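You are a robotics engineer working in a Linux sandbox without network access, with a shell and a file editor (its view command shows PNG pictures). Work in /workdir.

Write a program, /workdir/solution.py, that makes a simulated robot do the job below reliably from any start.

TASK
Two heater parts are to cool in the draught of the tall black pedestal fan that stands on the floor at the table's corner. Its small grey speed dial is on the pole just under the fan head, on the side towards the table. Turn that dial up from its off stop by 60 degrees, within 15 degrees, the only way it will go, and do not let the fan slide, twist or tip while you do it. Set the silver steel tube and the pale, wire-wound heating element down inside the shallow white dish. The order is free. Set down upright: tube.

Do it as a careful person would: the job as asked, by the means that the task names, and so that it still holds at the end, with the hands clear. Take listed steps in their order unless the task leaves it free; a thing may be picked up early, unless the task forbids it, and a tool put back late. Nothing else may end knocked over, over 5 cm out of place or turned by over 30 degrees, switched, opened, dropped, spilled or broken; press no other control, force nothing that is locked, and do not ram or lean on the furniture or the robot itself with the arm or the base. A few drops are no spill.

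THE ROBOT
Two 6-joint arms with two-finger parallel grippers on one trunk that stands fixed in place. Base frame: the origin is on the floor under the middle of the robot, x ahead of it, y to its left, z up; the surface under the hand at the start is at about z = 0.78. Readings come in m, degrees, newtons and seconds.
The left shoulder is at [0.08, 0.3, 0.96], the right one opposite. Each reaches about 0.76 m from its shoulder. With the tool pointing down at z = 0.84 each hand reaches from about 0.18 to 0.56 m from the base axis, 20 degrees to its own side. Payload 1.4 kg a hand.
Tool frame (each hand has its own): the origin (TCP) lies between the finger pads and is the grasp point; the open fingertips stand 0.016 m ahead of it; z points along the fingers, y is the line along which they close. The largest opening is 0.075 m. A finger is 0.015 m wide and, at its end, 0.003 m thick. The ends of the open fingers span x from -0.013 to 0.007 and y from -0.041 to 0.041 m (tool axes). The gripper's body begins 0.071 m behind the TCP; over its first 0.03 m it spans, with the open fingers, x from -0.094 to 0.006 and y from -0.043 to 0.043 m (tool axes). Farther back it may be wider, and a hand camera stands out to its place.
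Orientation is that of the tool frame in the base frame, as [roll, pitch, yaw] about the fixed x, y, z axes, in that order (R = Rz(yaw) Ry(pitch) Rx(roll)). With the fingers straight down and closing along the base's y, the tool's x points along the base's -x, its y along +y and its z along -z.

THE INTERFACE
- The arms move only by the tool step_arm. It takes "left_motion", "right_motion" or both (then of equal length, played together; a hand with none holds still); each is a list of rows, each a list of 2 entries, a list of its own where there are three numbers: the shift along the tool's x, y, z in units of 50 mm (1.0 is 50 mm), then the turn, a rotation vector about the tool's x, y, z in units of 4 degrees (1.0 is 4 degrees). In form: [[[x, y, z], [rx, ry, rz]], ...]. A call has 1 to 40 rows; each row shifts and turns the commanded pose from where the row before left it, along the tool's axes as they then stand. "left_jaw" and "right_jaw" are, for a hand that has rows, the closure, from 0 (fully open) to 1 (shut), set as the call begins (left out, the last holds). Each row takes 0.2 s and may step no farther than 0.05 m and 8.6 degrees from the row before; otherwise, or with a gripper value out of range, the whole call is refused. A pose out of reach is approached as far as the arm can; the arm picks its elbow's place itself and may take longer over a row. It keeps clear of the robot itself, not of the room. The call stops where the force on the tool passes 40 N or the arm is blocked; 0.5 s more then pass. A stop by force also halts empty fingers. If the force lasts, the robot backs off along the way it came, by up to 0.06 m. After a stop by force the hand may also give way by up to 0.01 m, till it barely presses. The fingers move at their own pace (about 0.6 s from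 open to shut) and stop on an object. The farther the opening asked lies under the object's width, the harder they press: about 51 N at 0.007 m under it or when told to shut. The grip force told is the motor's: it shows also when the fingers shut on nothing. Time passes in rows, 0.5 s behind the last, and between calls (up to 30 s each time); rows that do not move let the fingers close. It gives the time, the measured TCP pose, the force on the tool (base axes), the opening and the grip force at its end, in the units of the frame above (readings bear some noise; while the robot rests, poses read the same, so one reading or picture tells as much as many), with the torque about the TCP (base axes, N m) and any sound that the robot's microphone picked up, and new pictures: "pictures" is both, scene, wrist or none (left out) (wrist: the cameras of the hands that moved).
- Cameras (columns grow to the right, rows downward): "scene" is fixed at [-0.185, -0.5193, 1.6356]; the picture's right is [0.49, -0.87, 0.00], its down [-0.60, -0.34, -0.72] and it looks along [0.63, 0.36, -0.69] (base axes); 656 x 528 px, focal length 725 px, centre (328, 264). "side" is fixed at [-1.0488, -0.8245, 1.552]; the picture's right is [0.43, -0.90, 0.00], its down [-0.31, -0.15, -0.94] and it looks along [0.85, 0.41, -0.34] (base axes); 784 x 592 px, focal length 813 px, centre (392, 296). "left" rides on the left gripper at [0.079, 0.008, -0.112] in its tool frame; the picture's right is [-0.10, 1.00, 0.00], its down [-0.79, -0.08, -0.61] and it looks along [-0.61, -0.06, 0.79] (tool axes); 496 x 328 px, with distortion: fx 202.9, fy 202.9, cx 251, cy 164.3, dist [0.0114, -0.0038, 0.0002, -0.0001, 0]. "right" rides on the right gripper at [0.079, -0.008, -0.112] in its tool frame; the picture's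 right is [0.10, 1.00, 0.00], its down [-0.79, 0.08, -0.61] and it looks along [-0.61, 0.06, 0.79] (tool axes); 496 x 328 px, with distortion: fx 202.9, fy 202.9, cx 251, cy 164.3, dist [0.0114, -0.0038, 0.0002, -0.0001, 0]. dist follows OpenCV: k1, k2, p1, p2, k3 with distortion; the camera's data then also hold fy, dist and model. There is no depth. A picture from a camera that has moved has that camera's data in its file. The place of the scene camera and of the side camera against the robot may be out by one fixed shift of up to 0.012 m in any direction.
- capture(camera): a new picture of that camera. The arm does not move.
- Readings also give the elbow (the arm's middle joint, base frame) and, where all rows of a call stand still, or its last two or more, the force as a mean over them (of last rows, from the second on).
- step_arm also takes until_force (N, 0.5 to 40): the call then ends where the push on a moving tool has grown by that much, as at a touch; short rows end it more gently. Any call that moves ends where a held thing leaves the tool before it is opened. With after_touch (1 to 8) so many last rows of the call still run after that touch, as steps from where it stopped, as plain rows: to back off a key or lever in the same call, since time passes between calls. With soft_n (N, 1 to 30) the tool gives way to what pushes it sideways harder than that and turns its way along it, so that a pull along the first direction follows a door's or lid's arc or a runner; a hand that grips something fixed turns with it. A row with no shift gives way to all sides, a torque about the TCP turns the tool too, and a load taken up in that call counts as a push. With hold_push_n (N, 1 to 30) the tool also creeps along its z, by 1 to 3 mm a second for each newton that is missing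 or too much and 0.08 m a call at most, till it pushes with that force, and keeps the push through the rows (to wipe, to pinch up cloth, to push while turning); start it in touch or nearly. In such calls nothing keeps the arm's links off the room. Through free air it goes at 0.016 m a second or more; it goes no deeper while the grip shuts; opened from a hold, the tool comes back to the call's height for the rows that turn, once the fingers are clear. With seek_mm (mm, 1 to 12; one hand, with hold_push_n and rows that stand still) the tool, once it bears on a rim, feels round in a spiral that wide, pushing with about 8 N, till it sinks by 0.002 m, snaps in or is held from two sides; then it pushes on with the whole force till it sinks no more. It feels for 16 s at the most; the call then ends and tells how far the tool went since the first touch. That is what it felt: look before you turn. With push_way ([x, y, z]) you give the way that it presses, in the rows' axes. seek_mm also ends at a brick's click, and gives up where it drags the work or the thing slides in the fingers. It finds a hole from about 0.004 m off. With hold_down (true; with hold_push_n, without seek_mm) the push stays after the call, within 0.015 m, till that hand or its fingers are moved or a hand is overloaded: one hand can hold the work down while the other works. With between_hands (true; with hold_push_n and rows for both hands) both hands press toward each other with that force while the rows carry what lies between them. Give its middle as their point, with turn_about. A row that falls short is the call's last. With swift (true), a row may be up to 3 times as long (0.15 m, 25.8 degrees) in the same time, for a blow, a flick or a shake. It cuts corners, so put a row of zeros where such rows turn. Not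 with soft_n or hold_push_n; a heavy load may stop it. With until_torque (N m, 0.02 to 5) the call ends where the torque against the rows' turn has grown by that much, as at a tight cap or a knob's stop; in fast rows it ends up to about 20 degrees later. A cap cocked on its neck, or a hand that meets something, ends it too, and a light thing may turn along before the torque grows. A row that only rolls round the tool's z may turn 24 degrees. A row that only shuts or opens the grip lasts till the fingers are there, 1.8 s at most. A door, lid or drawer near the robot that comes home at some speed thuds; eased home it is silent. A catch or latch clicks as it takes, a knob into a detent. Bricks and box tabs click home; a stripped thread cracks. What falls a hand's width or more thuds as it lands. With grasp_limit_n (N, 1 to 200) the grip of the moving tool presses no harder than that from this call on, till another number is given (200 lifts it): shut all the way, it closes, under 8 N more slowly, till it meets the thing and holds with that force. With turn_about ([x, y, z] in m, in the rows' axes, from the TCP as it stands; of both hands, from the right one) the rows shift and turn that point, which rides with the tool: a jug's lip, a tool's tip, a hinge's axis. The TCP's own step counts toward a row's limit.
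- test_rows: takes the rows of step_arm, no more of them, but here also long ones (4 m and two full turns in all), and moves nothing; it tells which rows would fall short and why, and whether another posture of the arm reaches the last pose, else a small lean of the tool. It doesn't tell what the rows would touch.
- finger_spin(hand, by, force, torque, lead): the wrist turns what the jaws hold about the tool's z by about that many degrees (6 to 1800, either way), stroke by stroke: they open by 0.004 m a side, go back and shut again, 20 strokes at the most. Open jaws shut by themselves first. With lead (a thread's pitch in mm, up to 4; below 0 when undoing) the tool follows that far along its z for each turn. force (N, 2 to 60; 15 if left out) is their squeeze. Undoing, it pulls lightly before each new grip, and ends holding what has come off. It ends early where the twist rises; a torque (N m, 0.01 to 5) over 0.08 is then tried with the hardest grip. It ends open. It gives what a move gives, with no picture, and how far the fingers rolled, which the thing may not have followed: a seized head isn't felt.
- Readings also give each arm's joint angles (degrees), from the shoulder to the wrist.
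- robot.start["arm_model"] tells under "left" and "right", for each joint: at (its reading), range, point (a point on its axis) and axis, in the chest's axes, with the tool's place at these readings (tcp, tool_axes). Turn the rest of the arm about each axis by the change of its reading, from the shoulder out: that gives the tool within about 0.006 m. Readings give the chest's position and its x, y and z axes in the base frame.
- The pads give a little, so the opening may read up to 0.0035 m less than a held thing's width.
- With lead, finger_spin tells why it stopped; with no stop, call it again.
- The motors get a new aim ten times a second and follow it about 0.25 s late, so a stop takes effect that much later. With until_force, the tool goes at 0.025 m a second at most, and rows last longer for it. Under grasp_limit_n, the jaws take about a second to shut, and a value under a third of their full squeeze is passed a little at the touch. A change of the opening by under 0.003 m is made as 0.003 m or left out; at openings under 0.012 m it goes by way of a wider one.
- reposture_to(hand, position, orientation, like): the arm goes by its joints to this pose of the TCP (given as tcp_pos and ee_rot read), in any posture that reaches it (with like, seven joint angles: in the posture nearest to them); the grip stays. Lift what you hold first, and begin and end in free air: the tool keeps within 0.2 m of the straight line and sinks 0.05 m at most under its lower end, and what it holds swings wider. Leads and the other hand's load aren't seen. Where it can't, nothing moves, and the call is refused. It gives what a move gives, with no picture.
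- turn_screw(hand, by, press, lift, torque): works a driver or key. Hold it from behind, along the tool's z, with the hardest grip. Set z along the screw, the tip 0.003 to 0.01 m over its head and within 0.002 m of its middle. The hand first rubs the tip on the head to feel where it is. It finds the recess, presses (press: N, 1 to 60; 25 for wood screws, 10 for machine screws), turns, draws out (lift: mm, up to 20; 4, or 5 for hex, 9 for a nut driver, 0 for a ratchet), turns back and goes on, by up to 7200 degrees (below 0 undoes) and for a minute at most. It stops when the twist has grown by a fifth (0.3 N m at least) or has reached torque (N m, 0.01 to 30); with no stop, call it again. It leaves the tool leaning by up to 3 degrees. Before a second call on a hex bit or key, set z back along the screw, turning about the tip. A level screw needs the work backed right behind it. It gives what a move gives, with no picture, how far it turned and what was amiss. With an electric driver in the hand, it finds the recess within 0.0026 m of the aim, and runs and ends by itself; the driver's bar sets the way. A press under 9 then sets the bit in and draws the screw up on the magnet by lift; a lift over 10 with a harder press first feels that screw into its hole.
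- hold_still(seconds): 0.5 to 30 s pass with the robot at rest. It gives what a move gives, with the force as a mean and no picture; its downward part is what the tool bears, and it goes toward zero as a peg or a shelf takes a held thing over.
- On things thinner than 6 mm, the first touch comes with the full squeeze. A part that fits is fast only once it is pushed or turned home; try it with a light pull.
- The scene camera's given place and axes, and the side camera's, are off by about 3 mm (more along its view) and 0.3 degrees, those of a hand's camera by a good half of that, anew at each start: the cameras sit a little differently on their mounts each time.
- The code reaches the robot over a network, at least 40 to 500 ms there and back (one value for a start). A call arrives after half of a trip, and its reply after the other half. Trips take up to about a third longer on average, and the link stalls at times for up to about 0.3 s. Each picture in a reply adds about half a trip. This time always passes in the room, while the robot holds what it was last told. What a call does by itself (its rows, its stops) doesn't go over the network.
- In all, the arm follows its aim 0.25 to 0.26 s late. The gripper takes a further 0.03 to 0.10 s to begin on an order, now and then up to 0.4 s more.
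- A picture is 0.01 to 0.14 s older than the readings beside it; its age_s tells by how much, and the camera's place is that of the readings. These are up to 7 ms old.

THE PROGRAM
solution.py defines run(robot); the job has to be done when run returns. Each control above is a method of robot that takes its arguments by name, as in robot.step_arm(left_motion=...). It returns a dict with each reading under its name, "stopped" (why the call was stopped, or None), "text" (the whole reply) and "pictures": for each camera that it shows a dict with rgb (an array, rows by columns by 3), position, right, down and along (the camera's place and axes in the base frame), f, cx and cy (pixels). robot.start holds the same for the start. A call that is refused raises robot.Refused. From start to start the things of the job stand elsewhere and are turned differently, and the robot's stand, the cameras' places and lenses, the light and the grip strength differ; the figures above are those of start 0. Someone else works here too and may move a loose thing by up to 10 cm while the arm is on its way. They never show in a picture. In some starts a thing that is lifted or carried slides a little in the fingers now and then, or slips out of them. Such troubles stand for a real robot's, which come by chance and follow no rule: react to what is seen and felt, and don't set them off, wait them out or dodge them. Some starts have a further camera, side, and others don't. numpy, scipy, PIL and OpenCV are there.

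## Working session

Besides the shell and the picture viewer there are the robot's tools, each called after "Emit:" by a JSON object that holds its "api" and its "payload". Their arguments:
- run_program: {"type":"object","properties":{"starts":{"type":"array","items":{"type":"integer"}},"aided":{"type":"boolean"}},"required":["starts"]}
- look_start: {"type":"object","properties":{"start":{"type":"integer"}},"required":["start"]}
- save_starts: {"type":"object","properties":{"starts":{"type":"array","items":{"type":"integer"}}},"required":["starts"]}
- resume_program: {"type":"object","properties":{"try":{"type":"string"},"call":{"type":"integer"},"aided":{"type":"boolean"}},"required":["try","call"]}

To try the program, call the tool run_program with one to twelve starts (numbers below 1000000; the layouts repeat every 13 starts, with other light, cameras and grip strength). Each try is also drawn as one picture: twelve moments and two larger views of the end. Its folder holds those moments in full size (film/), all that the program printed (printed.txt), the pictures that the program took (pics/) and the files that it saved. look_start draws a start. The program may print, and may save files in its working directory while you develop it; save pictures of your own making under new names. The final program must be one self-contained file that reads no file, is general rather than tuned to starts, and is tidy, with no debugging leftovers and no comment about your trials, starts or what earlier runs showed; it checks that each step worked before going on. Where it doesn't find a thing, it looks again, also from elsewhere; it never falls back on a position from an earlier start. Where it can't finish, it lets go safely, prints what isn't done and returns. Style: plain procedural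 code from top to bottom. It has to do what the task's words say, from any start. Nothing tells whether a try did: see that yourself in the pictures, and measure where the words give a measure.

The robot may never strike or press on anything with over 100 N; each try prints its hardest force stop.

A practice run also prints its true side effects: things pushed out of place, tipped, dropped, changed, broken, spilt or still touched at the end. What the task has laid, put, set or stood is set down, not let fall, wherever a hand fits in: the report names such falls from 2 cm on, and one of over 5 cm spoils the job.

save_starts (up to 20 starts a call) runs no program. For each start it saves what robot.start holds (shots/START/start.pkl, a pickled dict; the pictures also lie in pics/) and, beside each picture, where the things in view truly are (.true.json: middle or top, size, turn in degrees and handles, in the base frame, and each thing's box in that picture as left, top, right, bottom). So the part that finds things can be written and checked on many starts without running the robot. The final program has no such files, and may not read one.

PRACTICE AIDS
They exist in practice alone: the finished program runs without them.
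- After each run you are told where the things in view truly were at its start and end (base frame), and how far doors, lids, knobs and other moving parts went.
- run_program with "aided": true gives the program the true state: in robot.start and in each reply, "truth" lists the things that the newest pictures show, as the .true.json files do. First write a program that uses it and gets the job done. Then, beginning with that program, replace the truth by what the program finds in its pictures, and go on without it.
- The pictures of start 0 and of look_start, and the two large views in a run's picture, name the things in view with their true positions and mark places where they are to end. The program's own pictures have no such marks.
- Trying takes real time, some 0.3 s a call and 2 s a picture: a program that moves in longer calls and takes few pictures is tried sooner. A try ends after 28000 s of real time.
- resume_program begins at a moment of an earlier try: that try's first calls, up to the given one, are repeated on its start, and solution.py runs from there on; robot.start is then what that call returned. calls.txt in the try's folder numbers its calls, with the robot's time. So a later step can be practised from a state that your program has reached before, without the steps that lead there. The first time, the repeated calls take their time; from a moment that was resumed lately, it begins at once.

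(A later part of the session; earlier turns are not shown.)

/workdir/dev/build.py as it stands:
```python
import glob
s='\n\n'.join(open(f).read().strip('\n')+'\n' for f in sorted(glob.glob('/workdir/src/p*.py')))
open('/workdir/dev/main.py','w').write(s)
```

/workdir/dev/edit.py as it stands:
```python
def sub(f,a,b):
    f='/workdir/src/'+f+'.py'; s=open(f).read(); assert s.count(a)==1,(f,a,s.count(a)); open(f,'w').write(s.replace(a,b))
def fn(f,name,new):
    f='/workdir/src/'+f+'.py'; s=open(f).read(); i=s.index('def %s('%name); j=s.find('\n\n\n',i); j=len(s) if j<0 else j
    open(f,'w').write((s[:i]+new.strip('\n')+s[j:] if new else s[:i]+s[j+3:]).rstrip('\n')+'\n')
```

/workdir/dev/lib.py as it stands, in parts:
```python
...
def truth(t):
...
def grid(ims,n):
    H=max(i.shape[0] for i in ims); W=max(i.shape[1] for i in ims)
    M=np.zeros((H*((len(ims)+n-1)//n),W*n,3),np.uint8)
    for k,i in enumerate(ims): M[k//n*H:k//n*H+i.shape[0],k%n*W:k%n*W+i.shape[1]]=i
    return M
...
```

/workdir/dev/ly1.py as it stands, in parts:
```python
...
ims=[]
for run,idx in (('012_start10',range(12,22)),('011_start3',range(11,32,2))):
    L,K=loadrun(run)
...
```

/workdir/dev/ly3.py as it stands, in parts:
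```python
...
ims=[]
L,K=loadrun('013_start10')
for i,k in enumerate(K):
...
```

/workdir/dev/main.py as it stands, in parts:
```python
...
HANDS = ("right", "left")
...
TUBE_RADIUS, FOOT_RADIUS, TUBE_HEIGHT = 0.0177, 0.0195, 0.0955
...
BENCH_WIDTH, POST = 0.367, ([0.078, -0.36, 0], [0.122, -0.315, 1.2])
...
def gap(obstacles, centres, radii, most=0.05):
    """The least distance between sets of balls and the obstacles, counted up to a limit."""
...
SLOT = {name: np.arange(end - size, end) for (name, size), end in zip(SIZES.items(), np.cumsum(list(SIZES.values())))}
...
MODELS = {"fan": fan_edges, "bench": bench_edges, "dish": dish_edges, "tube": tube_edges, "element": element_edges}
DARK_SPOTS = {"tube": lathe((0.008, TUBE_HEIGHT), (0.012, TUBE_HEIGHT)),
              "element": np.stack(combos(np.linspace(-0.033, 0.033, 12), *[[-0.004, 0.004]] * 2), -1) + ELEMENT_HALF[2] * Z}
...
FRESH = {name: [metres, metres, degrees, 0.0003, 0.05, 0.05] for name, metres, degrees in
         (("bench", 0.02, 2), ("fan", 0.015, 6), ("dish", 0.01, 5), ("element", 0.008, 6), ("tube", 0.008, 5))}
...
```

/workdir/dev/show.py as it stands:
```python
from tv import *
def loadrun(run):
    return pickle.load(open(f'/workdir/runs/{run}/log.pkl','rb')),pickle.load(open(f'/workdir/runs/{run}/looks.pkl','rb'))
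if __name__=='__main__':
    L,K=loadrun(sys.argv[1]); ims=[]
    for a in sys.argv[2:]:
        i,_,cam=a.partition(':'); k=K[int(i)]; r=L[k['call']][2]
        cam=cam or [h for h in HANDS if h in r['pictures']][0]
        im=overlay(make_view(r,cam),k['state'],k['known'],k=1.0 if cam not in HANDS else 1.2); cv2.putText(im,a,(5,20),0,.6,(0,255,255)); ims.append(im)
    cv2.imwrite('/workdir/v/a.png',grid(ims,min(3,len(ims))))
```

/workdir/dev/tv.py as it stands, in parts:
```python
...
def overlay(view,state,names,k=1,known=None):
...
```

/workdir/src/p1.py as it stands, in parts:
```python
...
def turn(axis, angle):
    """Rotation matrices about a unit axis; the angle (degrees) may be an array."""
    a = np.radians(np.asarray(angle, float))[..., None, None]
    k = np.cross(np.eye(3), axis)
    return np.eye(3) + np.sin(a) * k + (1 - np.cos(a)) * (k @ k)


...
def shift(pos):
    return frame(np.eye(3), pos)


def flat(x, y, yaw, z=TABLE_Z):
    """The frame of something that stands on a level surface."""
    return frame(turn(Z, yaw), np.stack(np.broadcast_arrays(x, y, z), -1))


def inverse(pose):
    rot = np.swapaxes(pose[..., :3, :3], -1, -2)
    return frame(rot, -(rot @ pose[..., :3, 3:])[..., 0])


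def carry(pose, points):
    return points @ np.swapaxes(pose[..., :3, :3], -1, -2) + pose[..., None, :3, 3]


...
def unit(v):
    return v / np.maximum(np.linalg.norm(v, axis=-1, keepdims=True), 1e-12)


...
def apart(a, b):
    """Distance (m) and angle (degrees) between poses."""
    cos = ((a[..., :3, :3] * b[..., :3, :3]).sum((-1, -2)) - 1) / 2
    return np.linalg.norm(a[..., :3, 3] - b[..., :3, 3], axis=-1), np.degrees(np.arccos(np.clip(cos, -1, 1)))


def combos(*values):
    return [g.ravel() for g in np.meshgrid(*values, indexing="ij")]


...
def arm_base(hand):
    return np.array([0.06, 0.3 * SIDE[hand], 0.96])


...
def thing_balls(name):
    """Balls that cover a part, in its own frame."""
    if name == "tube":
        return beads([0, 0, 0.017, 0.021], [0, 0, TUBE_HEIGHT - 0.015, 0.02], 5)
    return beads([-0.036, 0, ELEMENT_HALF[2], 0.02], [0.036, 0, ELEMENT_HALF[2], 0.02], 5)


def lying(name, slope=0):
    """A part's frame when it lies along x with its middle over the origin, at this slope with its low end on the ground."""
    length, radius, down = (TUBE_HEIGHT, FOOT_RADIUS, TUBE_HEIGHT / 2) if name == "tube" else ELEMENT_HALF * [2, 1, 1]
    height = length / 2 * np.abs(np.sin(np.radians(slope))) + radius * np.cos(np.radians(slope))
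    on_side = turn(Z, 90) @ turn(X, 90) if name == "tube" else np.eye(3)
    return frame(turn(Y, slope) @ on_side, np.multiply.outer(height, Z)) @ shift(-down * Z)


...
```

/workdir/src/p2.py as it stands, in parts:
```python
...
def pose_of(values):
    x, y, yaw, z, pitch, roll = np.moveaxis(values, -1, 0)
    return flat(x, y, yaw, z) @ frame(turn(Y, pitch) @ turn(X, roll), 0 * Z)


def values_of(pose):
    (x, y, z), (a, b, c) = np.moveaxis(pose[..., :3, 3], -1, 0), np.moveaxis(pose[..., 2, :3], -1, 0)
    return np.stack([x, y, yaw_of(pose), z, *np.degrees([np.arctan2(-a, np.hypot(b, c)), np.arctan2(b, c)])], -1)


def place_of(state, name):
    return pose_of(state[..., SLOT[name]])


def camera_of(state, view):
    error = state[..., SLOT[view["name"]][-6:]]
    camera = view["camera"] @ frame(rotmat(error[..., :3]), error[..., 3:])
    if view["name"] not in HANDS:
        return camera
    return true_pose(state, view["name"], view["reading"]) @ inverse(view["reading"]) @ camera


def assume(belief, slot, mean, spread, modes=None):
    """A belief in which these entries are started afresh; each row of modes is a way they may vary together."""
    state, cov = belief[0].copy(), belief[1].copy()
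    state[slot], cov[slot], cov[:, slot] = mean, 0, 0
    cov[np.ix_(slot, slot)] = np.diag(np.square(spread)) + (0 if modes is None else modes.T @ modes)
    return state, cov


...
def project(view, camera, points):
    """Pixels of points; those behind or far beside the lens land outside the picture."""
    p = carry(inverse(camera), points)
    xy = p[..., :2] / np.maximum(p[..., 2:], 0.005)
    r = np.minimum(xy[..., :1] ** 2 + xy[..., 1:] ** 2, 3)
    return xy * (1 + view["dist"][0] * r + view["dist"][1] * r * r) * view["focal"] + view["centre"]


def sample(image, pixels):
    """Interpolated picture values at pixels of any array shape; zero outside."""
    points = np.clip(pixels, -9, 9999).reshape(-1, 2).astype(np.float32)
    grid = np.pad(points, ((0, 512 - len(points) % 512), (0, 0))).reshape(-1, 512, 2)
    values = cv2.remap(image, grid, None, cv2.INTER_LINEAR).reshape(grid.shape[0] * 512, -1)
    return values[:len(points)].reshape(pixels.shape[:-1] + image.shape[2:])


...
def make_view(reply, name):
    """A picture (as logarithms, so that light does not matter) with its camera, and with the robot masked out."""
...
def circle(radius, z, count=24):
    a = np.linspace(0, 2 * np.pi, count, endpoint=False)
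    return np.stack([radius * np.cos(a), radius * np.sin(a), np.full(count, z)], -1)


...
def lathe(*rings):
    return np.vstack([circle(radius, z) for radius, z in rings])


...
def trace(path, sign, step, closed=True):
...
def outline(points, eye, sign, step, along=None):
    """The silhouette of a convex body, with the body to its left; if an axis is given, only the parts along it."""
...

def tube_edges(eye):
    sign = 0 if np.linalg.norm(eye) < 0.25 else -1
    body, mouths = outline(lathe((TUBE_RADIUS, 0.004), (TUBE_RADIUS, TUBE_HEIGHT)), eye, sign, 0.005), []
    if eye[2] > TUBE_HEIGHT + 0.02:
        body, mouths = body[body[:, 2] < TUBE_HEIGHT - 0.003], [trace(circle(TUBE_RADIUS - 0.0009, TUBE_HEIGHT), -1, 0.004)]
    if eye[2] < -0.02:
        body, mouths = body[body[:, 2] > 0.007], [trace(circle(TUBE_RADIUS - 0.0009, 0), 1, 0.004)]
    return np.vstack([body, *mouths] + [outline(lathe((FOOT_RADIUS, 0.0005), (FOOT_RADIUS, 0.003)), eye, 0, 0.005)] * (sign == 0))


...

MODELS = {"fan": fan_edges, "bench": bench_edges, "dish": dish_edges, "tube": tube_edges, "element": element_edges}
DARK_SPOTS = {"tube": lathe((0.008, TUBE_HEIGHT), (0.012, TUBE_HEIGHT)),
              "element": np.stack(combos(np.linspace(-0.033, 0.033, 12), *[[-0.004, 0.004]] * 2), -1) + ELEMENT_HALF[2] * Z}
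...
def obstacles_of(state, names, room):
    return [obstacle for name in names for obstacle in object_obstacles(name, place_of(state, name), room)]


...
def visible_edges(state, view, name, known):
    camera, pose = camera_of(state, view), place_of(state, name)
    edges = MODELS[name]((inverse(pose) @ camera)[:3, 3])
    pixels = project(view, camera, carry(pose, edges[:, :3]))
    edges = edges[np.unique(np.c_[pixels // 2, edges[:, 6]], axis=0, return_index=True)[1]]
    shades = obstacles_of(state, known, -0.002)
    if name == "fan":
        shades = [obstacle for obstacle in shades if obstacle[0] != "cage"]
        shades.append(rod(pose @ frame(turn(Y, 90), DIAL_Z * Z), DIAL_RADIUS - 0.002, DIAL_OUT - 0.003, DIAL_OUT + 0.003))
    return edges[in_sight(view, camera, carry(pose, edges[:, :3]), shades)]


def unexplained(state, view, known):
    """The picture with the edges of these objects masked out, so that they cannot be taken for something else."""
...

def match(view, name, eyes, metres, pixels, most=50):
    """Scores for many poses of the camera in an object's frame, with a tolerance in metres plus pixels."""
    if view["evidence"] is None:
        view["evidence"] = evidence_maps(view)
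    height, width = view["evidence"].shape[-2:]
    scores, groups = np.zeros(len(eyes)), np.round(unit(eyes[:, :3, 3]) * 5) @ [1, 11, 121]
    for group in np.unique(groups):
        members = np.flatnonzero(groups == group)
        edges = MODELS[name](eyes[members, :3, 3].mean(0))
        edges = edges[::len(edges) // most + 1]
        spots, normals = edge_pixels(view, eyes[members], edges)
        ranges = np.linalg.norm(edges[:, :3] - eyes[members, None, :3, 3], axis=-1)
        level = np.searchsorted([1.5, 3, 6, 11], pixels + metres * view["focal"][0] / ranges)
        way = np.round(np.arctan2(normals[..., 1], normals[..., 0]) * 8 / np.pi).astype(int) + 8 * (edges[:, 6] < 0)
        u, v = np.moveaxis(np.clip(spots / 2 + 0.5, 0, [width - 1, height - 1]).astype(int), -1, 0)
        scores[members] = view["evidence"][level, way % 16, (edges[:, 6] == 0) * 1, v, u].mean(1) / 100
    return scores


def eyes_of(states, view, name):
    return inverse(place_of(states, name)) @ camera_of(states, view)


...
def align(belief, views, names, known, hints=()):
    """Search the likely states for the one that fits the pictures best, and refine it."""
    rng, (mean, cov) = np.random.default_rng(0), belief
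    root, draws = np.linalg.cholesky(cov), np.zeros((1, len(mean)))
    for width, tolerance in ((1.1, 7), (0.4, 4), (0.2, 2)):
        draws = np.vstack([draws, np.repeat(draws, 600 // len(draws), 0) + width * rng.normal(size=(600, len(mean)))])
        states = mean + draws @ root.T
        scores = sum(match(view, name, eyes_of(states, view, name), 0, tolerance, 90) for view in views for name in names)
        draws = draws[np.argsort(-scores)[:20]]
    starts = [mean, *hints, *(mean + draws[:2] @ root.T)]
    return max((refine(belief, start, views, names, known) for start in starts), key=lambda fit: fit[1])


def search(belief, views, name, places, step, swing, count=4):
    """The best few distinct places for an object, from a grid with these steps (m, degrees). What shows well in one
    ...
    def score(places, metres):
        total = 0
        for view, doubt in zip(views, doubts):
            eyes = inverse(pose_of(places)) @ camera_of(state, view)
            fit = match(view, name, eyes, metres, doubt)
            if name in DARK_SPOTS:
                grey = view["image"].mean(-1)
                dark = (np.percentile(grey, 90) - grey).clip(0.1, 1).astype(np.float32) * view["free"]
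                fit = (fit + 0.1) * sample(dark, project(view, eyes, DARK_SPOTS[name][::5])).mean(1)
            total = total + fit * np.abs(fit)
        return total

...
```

View /workdir/v/a.png

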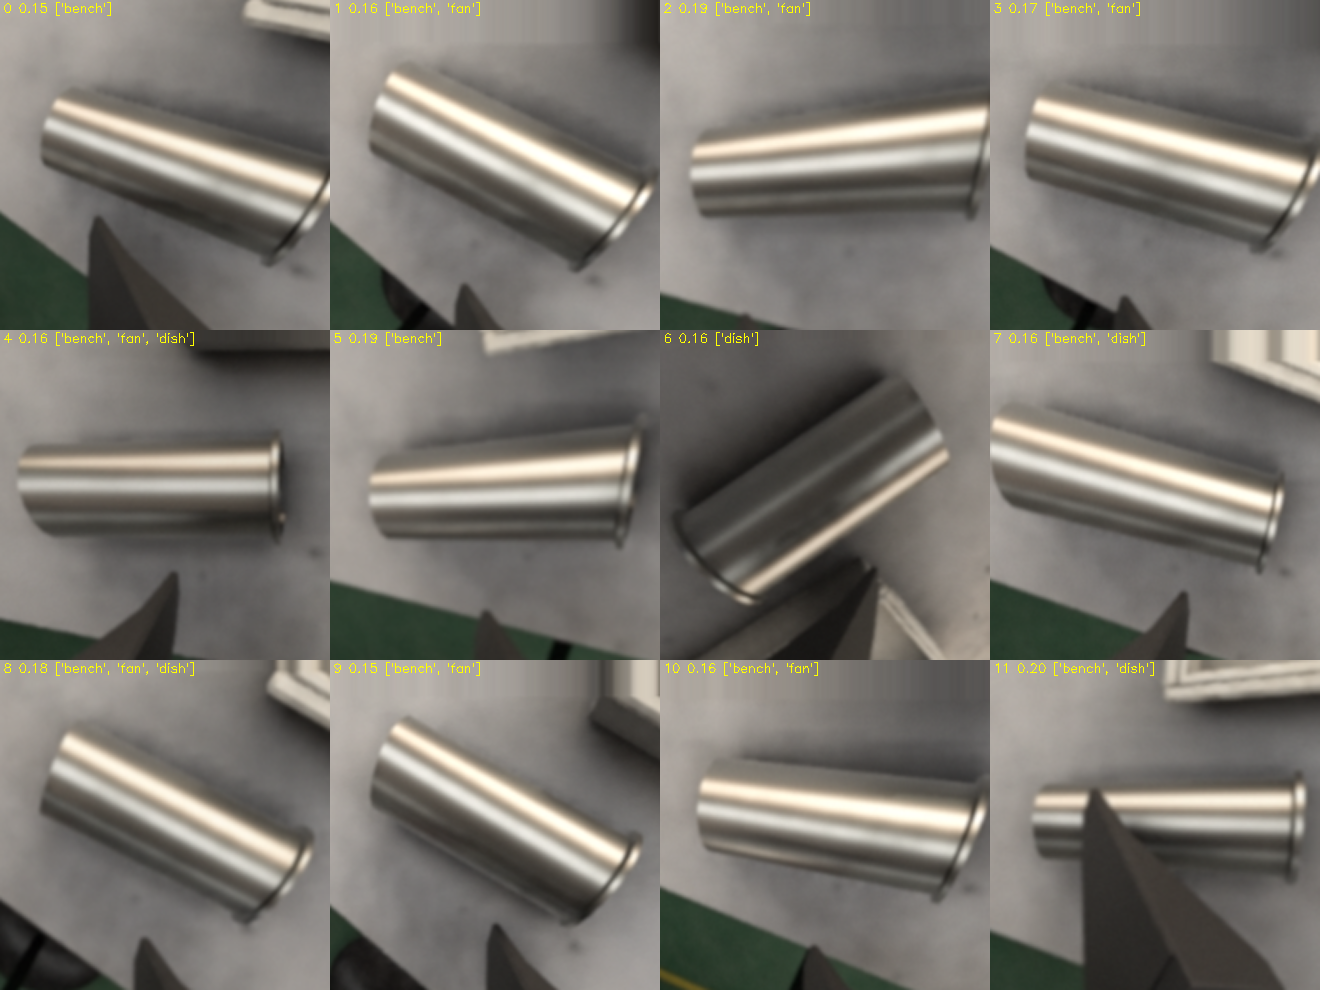

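```bash
cd /workdir/dev; cat > e2.py <<'E'
from edit import *
fn('p2','tube_edges','''def tube_edges(eye, fallen=False):
    """The steel mirrors what is round it: from afar it looks dark, and lying down its flanks do."""
    close = np.linalg.norm(eye) < 0.25
    body, rings = outline(lathe((TUBE_RADIUS, 0.004 * (not fallen)), (TUBE_RADIUS, TUBE_HEIGHT)), eye, 0, 0.005), []
    body[:, 6] = -1 * (np.abs(body[:, 5]) > 0.9 if fallen else not close)
    if eye[2] > TUBE_HEIGHT + 0.02:
        body, rings = body[body[:, 2] < TUBE_HEIGHT - 0.003], [trace(circle(TUBE_RADIUS - 0.0009, TUBE_HEIGHT), -1, 0.004)]
    if eye[2] < -0.02:
        body, rings = body[body[:, 2] > 0.003], [trace(circle(TUBE_RADIUS - 0.0009, 0), 1, 0.004)]
    if close and not fallen:
        rings.append(outline(lathe((FOOT_RADIUS, 0.0005), (FOOT_RADIUS, 0.003)), eye, 0, 0.005))
    return np.vstack([body] + rings)
''')
sub('p2','''MODELS = {"fan": fan_edges, "bench": bench_edges, "dish": dish_edges, "tube": tube_edges, "element": element_edges}
''','''def toppled(name, pose):
    return name == "tube" and pose[2, 2] < 0.95


def model_of(name, pose):
    if toppled(name, pose):
        return lambda eye: tube_edges(eye, True)
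    return {"fan": fan_edges, "bench": bench_edges, "dish": dish_edges, "tube": tube_edges, "element": element_edges}[name]


''')
sub('p2','edges = MODELS[name]((inverse(pose) @ camera)[:3, 3])','edges = model_of(name, pose)((inverse(pose) @ camera)[:3, 3])')
sub('p2','def match(view, name, eyes,','def match(view, model, eyes,')
sub('p2','edges = MODELS[name](eyes[members','edges = model(eyes[members')
sub('p2','''        scores = sum(match(view, name, eyes_of(states, view, name), 0, tolerance, 90) for view in views for name in names)
''','''        scores = sum(match(view, model_of(name, place_of(mean, name)), eyes_of(states, view, name), 0, tolerance, 90)
                     for view in views for name in names)
''')
sub('p2','''            fit = match(view, name, eyes, metres, doubt)
            if name in DARK_SPOTS:''','''            fit = match(view, model_of(name, pose_of(places[0])), eyes, metres, doubt)
            if name in DARK_SPOTS and not toppled(name, pose_of(places[0])):''')
E
python e2.py; python build.py
cat > ly2.py <<'E'
from show import *
def guess_fallen(belief, views, name, known):
    x, y, yaw = combos(np.arange(0, 0.9, 0.012), np.arange(-0.005, 0.015 - BENCH_WIDTH, -0.012), np.arange(0, 180, 15))
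    spots = place_of(belief[0], "bench") @ flat(x, y, yaw, 0)
    spots = spots[np.min([apart(spots, shift(arm_base(hand)))[0] for hand in HANDS], 0) < 0.88]
    poses=spots@lying(name)
    poses = poses[gap(obstacles_of(belief[0], known, 0)[1:], carry(poses, thing_balls(name)[:, :3] + 0.005 * Z), 0) > 0.003]
    return search(belief, views, name, values_of(poses), 0.012, 10)
ims=[]
for run,idx in (('013_start10',range(12)),('012_start10',range(12,22)),('011_start3',range(11,32,2))):
    L,K=loadrun(run)
    for i in idx:
        if i>=len(K): continue
        k=K[i]; r=L[k['call']][2]; T=truth(r.get('truth',[]))
        if 'tube' not in T: continue
        known=[n for n in k['known'] if n!='tube']; views=[make_view(r,c) for c in r['pictures']]
        b=align(k['before']['belief'],views,known,known,[k['state']])[0]; b=(b[0],b[1]+0.1*k['before']['belief'][1])
        views=[unexplained(b[0],v,[o for o in known if o!='fan']) for v in views]
        t=time.time(); G=guess_fallen(b,views,'tube',known); s=''
        F=[align(assume(b,SLOT['tube'],g,FRESH['tube']),views,['tube'],known+['tube']) for g in G]; F.sort(key=lambda f:-f[1])
        for (st,_),sc,ta in F:
            c=carry(place_of(st,'tube'),np.array([[0,0,.0477]]))[0]
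            s+=' | %s y%4.0f s%3.0f %s'%((1000*(c-T['tube']['centre']))[:2].round(),st[SLOT['tube']][2],sc,ta['tube'].round())
        print(run,i,len(views),s)
        st=F[0][0][0]; v=views[-1]; c=camera_of(st,v); C=np.array(T['tube']['centre']); p=project(v,c,C[None])[0]*3+1; h=int(3*v['focal'][0]*0.08/np.linalg.norm(c[:3,3]-C))
        im=cv2.resize(cv2.getRectSubPix(overlay(v,st,['tube'],3,known+['tube']),(2*h,2*h),(float(p[0]),float(p[1]))),(220,220),interpolation=cv2.INTER_AREA); cv2.putText(im,f'{run[:3]} {i}',(3,12),0,.42,(0,255,255)); ims.append(im)
cv2.imwrite('/workdir/v/a.png',grid(ims,7))
E
python ly2.py
```

```text
013_start10 0 1  | [-0. -1.] y 100 s 18 [36. 59.] | [-1. -1.] y 100 s 16 [35. 58.] | [-0. -1.] y 100 s 15 [35. 59.] | [ 0. -3.] y 103 s  8 [26. 59.]
013_start10 1 1  | [-1. -1.] y 100 s 16 [34. 59.] | [-1. -1.] y 101 s 16 [34. 59.] | [-1. -1.] y 101 s 16 [34. 59.] | [  7. -29.] y 101 s 15 [26. 35.]
013_start10 2 1  | [-1. -1.] y 100 s 17 [35. 59.] | [-0. -1.] y 100 s 16 [35. 59.] | [-1. -1.] y 100 s 16 [34. 59.] | [-0. -0.] y 100 s 14 [35. 59.]
013_start10 3 1  | [-1. -1.] y 100 s 14 [32. 59.] | [-1. -2.] y 102 s  7 [25. 59.] | [-0. -2.] y 102 s  7 [25. 59.] | [-0. -2.] y 102 s -0 [21. 59.]
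013_start10 4 1  | [ 0. -2.] y 102 s 16 [34. 60.] | [ 0. -2.] y 102 s 16 [34. 60.] | [-0. -2.] y 102 s 14 [34. 60.] | [ 0. -2.] y 102 s 13 [34. 60.]
013_start10 5 1  | [-0. -6.] y 106 s  6 [24. 60.] | [ 2. -5.] y 106 s  5 [23. 59.] | [ 3. -6.] y 107 s  5 [23. 60.] | [-6. -4.] y  94 s -3 [14. 58.]
013_start10 6 1  | [-3.  9.] y 100 s 11 [29. 59.] | [-1.  9.] y 100 s  9 [30. 59.] | [1. 8.] y  99 s  8 [30. 59.] | [-0.  9.] y 100 s  4 [29. 59.]
013_start10 7 1  | [  5. -30.] y 101 s 13 [24. 37.] | [ 0. -1.] y 100 s 12 [33. 59.] | [ -2. -31.] y 101 s 10 [21. 37.] | [ 1. -6.] y 107 s  5 [23. 59.]
013_start10 8 1  | [ 0. -1.] y 100 s 15 [34. 59.] | [ 0. -1.] y 100 s 15 [34. 59.] | [  6. -30.] y 101 s 14 [26. 38.] | [-1. -1.] y 101 s 13 [31. 59.]
013_start10 9 1  | [ 0. -2.] y 101 s 16 [34. 59.] | [ 0. -1.] y 101 s 16 [33. 59.] | [ 0. -2.] y 101 s 15 [33. 59.] | [ 0. -1.] y 101 s  2 [34. 59.]
013_start10 10 1  | [ 1. -8.] y 101 s 12 [30. 59.] | [ 1. -8.] y 101 s 11 [30. 59.] | [ 1. -8.] y 101 s 11 [30. 59.] | [-0. -8.] y 101 s  9 [30. 58.]
013_start10 11 1  | [-0. -1.] y 100 s 10 [26. 49.] | [-0. -1.] y 100 s 10 [25. 48.] | [-44. -39.] y  99 s  7 [18. 38.] | [-2.  9.] y  86 s  1 [14. 41.]
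012_start10 12 2  | [-0. -0.] y 100 s 45 [ 83. 115.] | [-0.  0.] y 100 s 42 [ 81. 113.] | [-0.  0.] y 100 s 41 [ 78. 113.] | [-0.  0.] y 100 s 40 [ 78. 112.]
012_start10 13 2  | [-1. -1.] y 101 s 18 [39. 67.] | [-0. -1.] y 101 s 17 [37. 64.] | [-1.  1.] y 100 s 12 [38. 66.] | [-0.  1.] y 100 s  8 [38. 65.]
012_start10 14 2  | [-1. -1.] y 100 s 16 [35. 64.] | [-1. -2.] y 101 s 13 [34. 64.] | [-2. -0.] y 100 s  8 [35. 65.] | [-8. 19.] y 100 s  8 [25. 55.]
012_start10 15 2  | [-3. 16.] y 100 s 26 [ 61. 114.] | [-3. 16.] y 100 s 26 [ 63. 117.] | [-3. 16.] y 100 s 25 [ 62. 117.] | [-3. 16.] y 100 s 22 [ 59. 117.]
012_start10 16 2  | [-0. -0.] y 100 s 37 [67. 97.] | [-1. -0.] y 100 s 37 [66. 95.] | [-0. -0.] y 100 s 37 [65. 94.] | [-1. -0.] y 100 s 36 [65. 96.]
012_start10 17 2  | [ 0. -1.] y 100 s 17 [38. 68.] | [0. 0.] y 100 s 11 [38. 69.] | [-0. -5.] y 106 s 11 [31. 68.] | [0. 0.] y 100 s 10 [37. 66.]
012_start10 18 2  | [-2.  8.] y 101 s 21 [41. 65.] | [-2.  8.] y 102 s 20 [41. 68.] | [-3. 12.] y 107 s 13 [34. 68.] | [-3. 12.] y 108 s 13 [35. 69.]
012_start10 19 2  | [ 0. -1.] y 100 s 18 [36. 59.] | [ 0. -1.] y 100 s 17 [35. 58.] | [ 0. -0.] y 100 s 15 [36. 59.] | [ 1. -2.] y 100 s 13 [33. 57.]
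012_start10 20 2  | [-2. 12.] y 107 s 15 [41. 84.] | [-3. 12.] y 107 s 15 [41. 85.] | [-3. 12.] y 107 s 15 [41. 85.] | [-3. 12.] y 108 s 13 [41. 87.]
012_start10 21 2  | [-1.  8.] y 101 s 21 [51. 97.] | [-1.  8.] y 101 s 17 [46. 94.] | [-2.  8.] y 101 s 10 [45. 95.] | [-0.  6.] y 111 s  9 [34. 83.]
011_start3 11 2  | [ 2. 12.] y  85 s 23 [57. 87.] | [ 2. 11.] y -96 s 22 [56. 86.] | [ 3. 18.] y  86 s 19 [47. 86.] | [ 2. 11.] y -97 s 19 [52. 89.]
011_start3 13 2  | [ 1. 10.] y  85 s 37 [64. 90.] | [ 1. 10.] y -95 s 35 [63. 90.] | [ 1. 10.] y  86 s 32 [62. 86.] | [311. 107.] y -98 s  9 [16. 20.]
011_start3 15 2  | [ 2. 10.] y -96 s 40 [ 76. 116.] | [ 2. 14.] y  93 s 19 [ 50. 102.] | [ 2. 14.] y  93 s 18 [ 51. 106.] | [ 2. 14.] y -88 s 17 [ 50. 103.]
011_start3 17 2  | [ 2. 10.] y  85 s 25 [51. 87.] | [2. 9.] y  85 s 25 [51. 87.] | [ 2. 10.] y  85 s 24 [50. 85.] | [2. 9.] y -96 s 24 [51. 88.]
011_start3 19 1  | [-218.   73.] y-181 s  6 [17. 36.] | [-218.   68.] y-182 s  6 [16. 34.] | [-218.   55.] y-182 s  5 [14. 29.] | [61. 92.] y 147 s  5 [14. 27.]
011_start3 21 2  | [ 1. 10.] y -95 s 21 [38. 54.] | [ 1. 14.] y  92 s 12 [30. 56.] | [ 1. 14.] y  93 s 12 [30. 56.] | [306. 107.] y -99 s  8 [16. 26.]
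011_start3 23 2  | [ 2. 10.] y -97 s 38 [ 73. 114.] | [ 3. 19.] y  85 s 26 [ 58. 104.] | [ 3. 19.] y -95 s 25 [55. 99.] | [ 2. 12.] y  79 s 17 [ 51. 113.]
011_start3 25 2  | [ 2. 10.] y  85 s 30 [59. 97.] | [ 2. 10.] y  86 s 29 [58. 96.] | [ 2. 10.] y -95 s 25 [57. 97.] | [ 1. 10.] y  86 s 25 [54. 94.]
011_start3 27 2  | [-303.   97.] y-180 s 14 [24. 31.] | [-303.   91.] y-180 s 13 [23. 31.] | [-303.  164.] y-180 s 12 [19. 21.] | [304. 108.] y -98 s  8 [14. 18.]
011_start3 29 2  | [ 0. -0.] y  86 s 15 [30. 47.] | [1. 6.] y -99 s 12 [27. 50.] | [1. 6.] y -99 s 12 [27. 51.] | [1. 5.] y  81 s 10 [25. 49.]
011_start3 31 2  | [ 2. 19.] y  85 s 16 [33. 56.] | [ 2. 19.] y  85 s 16 [33. 57.] | [ 2. 19.] y -95 s 14 [30. 54.] | [307. 107.] y -98 s  9 [14. 17.]
```

View /workdir/v/a.png

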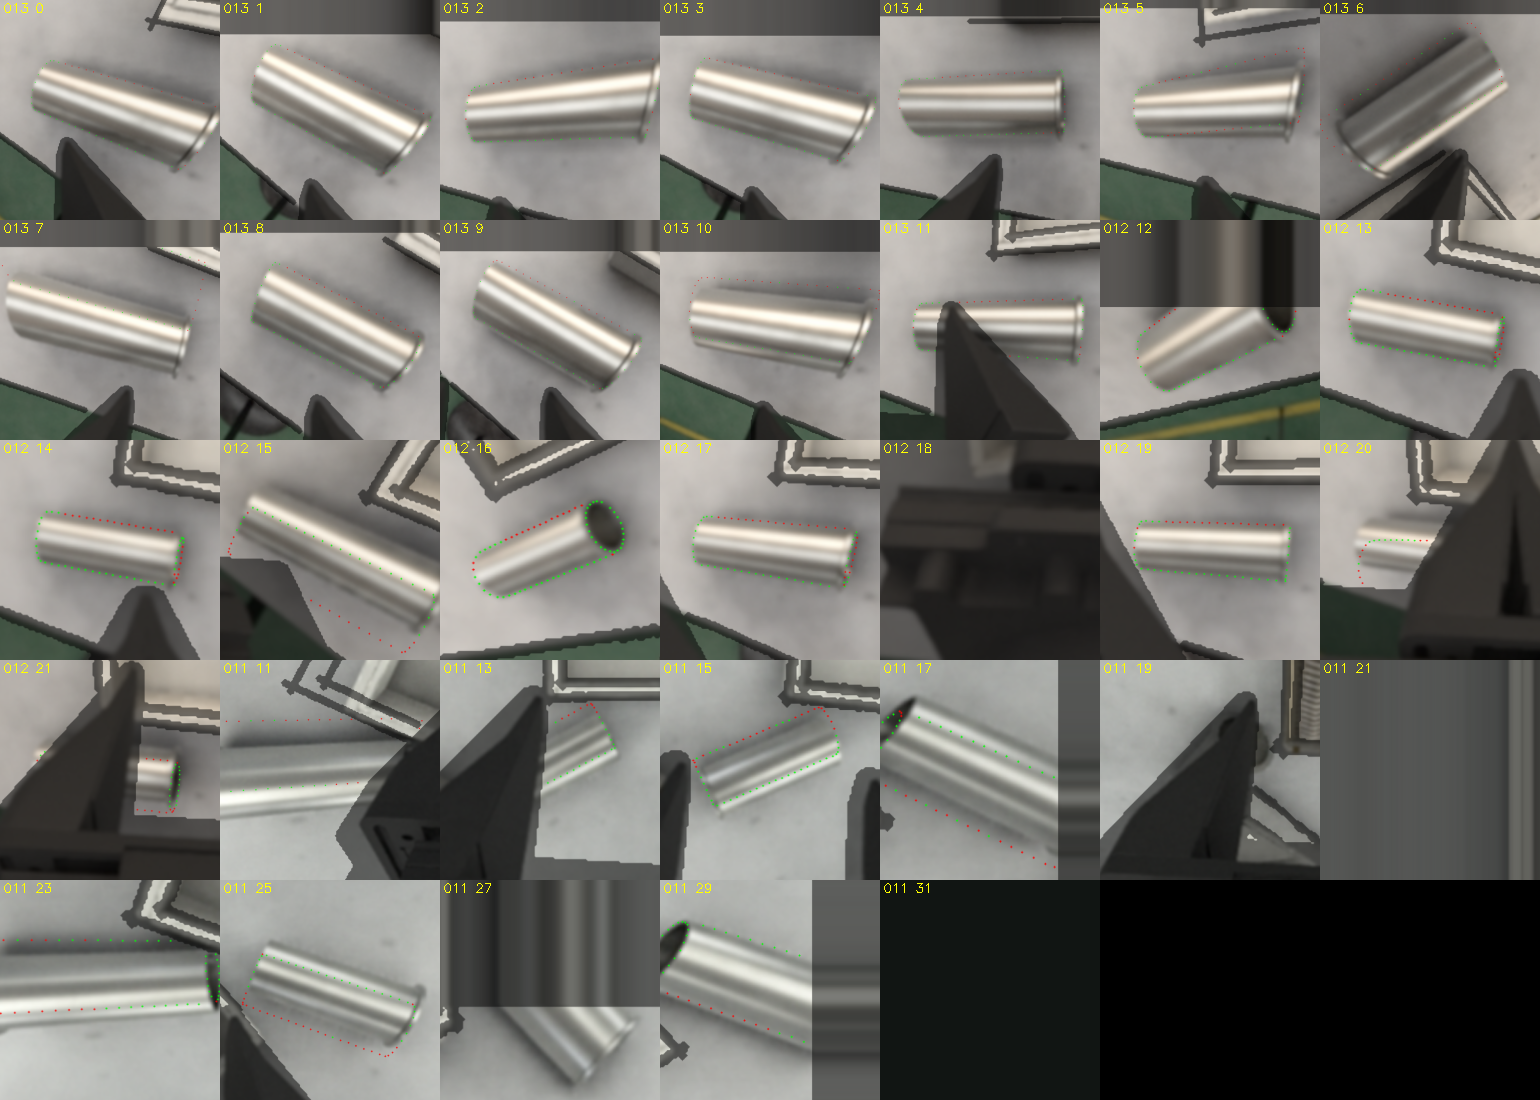

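```bash
cd /workdir/dev; cat > ly4.py <<'E'
from show import *
def groove(state, view, top):
    eye, along = eyes_of(state, view, "tube"), np.arange(-0.006, 0.025, 0.0005)
    around = np.degrees(np.arctan2(eye[1, 3], eye[0, 3])) + np.arange(-65, 66, 5)
    points = turn(Z, around) @ X * TUBE_RADIUS + (TUBE_HEIGHT - along if top else along)[:, None, None] * Z
    pixels = project(view, eye, points)
    if sample(view["free"], pixels).mean() < 0.9: return np.nan, along*0
    grey = np.exp(sample(view["image"], pixels).mean(-1))
    grey -= grey.mean(1, keepdims=True)
    pattern = grey[along > 0.012].mean(0)
    like = grey @ pattern / (pattern @ pattern)
    banks = np.minimum(np.maximum.accumulate(like), np.maximum.accumulate(like[::-1])[::-1])
    return (banks - like)[along < 0.012].max(), like
if __name__=='__main__':
  for run,idx,true in (('013_start10',range(12),(.631,-.291,10)),('012_start10',range(12,22),(.631,-.291,10)),('011_start3',range(11,32,1),(.449,-.396,-5))):
    L,K=loadrun(run)
    for i in idx:
        if i>=len(K): continue
        k=K[i]; r=L[k['call']][2]
        if 'right' not in r['pictures']: continue
        v=make_view(r,'right'); s=''
        for dx,dy in ((0,0),(0,.005),(0,-.005),(.003,0),(-.003,0)):
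            st=k['state'].copy(); st[SLOT['tube']]=values_of(flat(*true)@flat(dx,dy,0,0)@lying('tube'))
            s+=' | %.2f %.2f'%(groove(st,v,0)[0],groove(st,v,1)[0])
        e=eyes_of(st,v,'tube')[:3,3]-[0,0,.0477]
        if s.count('nan')<10: print(run,i,'d %.2f lean %3.0f'%(np.linalg.norm(e),np.degrees(np.arcsin(unit(e)[2]))),s)
E
python ly4.py
```

```text
013_start10 0 d 0.15 lean  -8  | 0.50 0.01 | 0.54 0.00 | 0.70 0.00 | 0.50 0.01 | 0.50 0.00
013_start10 1 d 0.16 lean  -5  | 0.37 0.01 | 0.21 0.00 | 0.46 0.07 | 0.38 0.01 | 0.37 0.01
013_start10 2 d 0.19 lean -11  | 0.23 0.01 | 0.34 0.00 | 0.29 0.00 | 0.22 0.01 | 0.23 0.00
013_start10 3 d 0.17 lean  -1  | 0.44 0.01 | 0.32 0.02 | 0.59 0.02 | 0.43 0.02 | 0.45 0.00
013_start10 4 d 0.16 lean -20  | 0.11 0.00 | 0.10 0.00 | 0.14 0.00 | 0.11 0.00 | 0.12 0.00
013_start10 5 d 0.18 lean -17  | 0.18 0.00 | 0.26 0.00 | 0.19 0.00 | 0.19 0.00 | 0.18 0.00
013_start10 6 d 0.16 lean   6  | 0.38 0.01 | 0.19 0.01 | 0.34 0.01 | 0.35 0.00 | 0.41 0.02
013_start10 7 d 0.16 lean -12  | 0.15 0.01 | 0.18 0.00 | 0.24 0.01 | 0.15 0.02 | 0.15 0.01
013_start10 8 d 0.18 lean   7  | 0.38 0.04 | 0.22 0.03 | 0.48 0.03 | 0.37 0.04 | 0.38 0.00
013_start10 9 d 0.15 lean  -1  | 0.49 0.01 | 0.03 0.01 | 0.50 0.00 | 0.49 0.01 | 0.49 0.00
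013_start10 10 d 0.16 lean  -8  | 0.53 0.03 | 0.47 0.01 | 0.59 0.00 | 0.52 0.05 | 0.52 0.00
013_start10 11 d 0.20 lean  -9  | 0.22 nan | 0.23 nan | 0.30 nan | 0.21 nan | 0.22 nan
012_start10 12 d 0.26 lean -38  | nan 0.00 | nan 0.00 | nan 0.00 | nan 0.02 | nan 0.00
012_start10 13 d 0.28 lean -15  | 0.04 0.03 | 0.05 0.00 | 0.04 0.02 | 0.01 0.04 | 0.10 0.01
012_start10 14 d 0.33 lean -13  | 0.04 0.00 | 0.05 0.00 | 0.04 0.00 | 0.00 0.01 | 0.08 0.00
012_start10 15 d 0.28 lean   1  | 0.34 0.02 | 0.27 0.01 | 0.37 0.01 | 0.34 0.02 | 0.34 0.03
012_start10 16 d 0.37 lean -41  | 0.02 0.00 | 0.18 0.00 | 0.00 0.00 | 0.01 0.00 | 0.03 0.02
012_start10 17 d 0.27 lean -14  | 0.08 0.00 | 0.10 0.00 | 0.09 0.00 | 0.01 0.01 | 0.11 0.00
012_start10 19 d 0.29 lean  -8  | 0.02 0.00 | 0.03 nan | 0.02 0.00 | 0.00 nan | 0.03 0.00
012_start10 20 d 0.28 lean -25  | nan 0.00 | nan 0.00 | nan 0.00 | nan 0.00 | nan 0.00
012_start10 21 d 0.25 lean -20  | 0.03 nan | 0.01 nan | 0.06 nan | nan nan | 0.09 nan
011_start3 12 d 0.30 lean -16  | nan 0.01 | nan 0.00 | nan 0.02 | nan 0.00 | nan 0.02
011_start3 13 d 0.28 lean  12  | nan 0.02 | nan 0.01 | nan 0.04 | nan 0.02 | nan 0.02
011_start3 15 d 0.31 lean  -8  | 0.01 0.02 | 0.14 0.01 | 0.00 0.03 | 0.00 0.02 | 0.05 0.02
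011_start3 17 d 0.34 lean  21  | nan 0.09 | nan 0.33 | nan 0.08 | nan 0.56 | nan 0.04
011_start3 20 d 0.25 lean -54  | nan nan | nan nan | nan 0.13 | nan nan | nan nan
011_start3 23 d 0.31 lean  20  | nan 0.65 | nan 0.42 | nan 0.63 | nan 0.72 | nan 0.01
011_start3 24 d 0.30 lean -21  | 0.17 nan | 0.25 nan | 0.21 nan | 0.01 nan | 0.35 nan
011_start3 25 d 0.27 lean   7  | 0.66 0.01 | 0.23 0.02 | 0.61 0.00 | 0.64 0.01 | 0.66 0.00
011_start3 26 d 0.41 lean -44  | 0.00 0.01 | 0.34 0.00 | 0.08 0.00 | 0.01 0.02 | 0.00 0.01
011_start3 27 d 0.33 lean -10  | 0.12 nan | 0.09 nan | nan nan | nan nan | 0.11 nan
011_start3 29 d 0.32 lean  27  | nan 0.01 | nan 0.22 | nan 0.02 | nan 0.21 | nan 0.02
011_start3 30 d 0.31 lean  22  | nan 0.26 | nan 0.44 | nan 0.28 | nan 0.69 | nan 0.04
```

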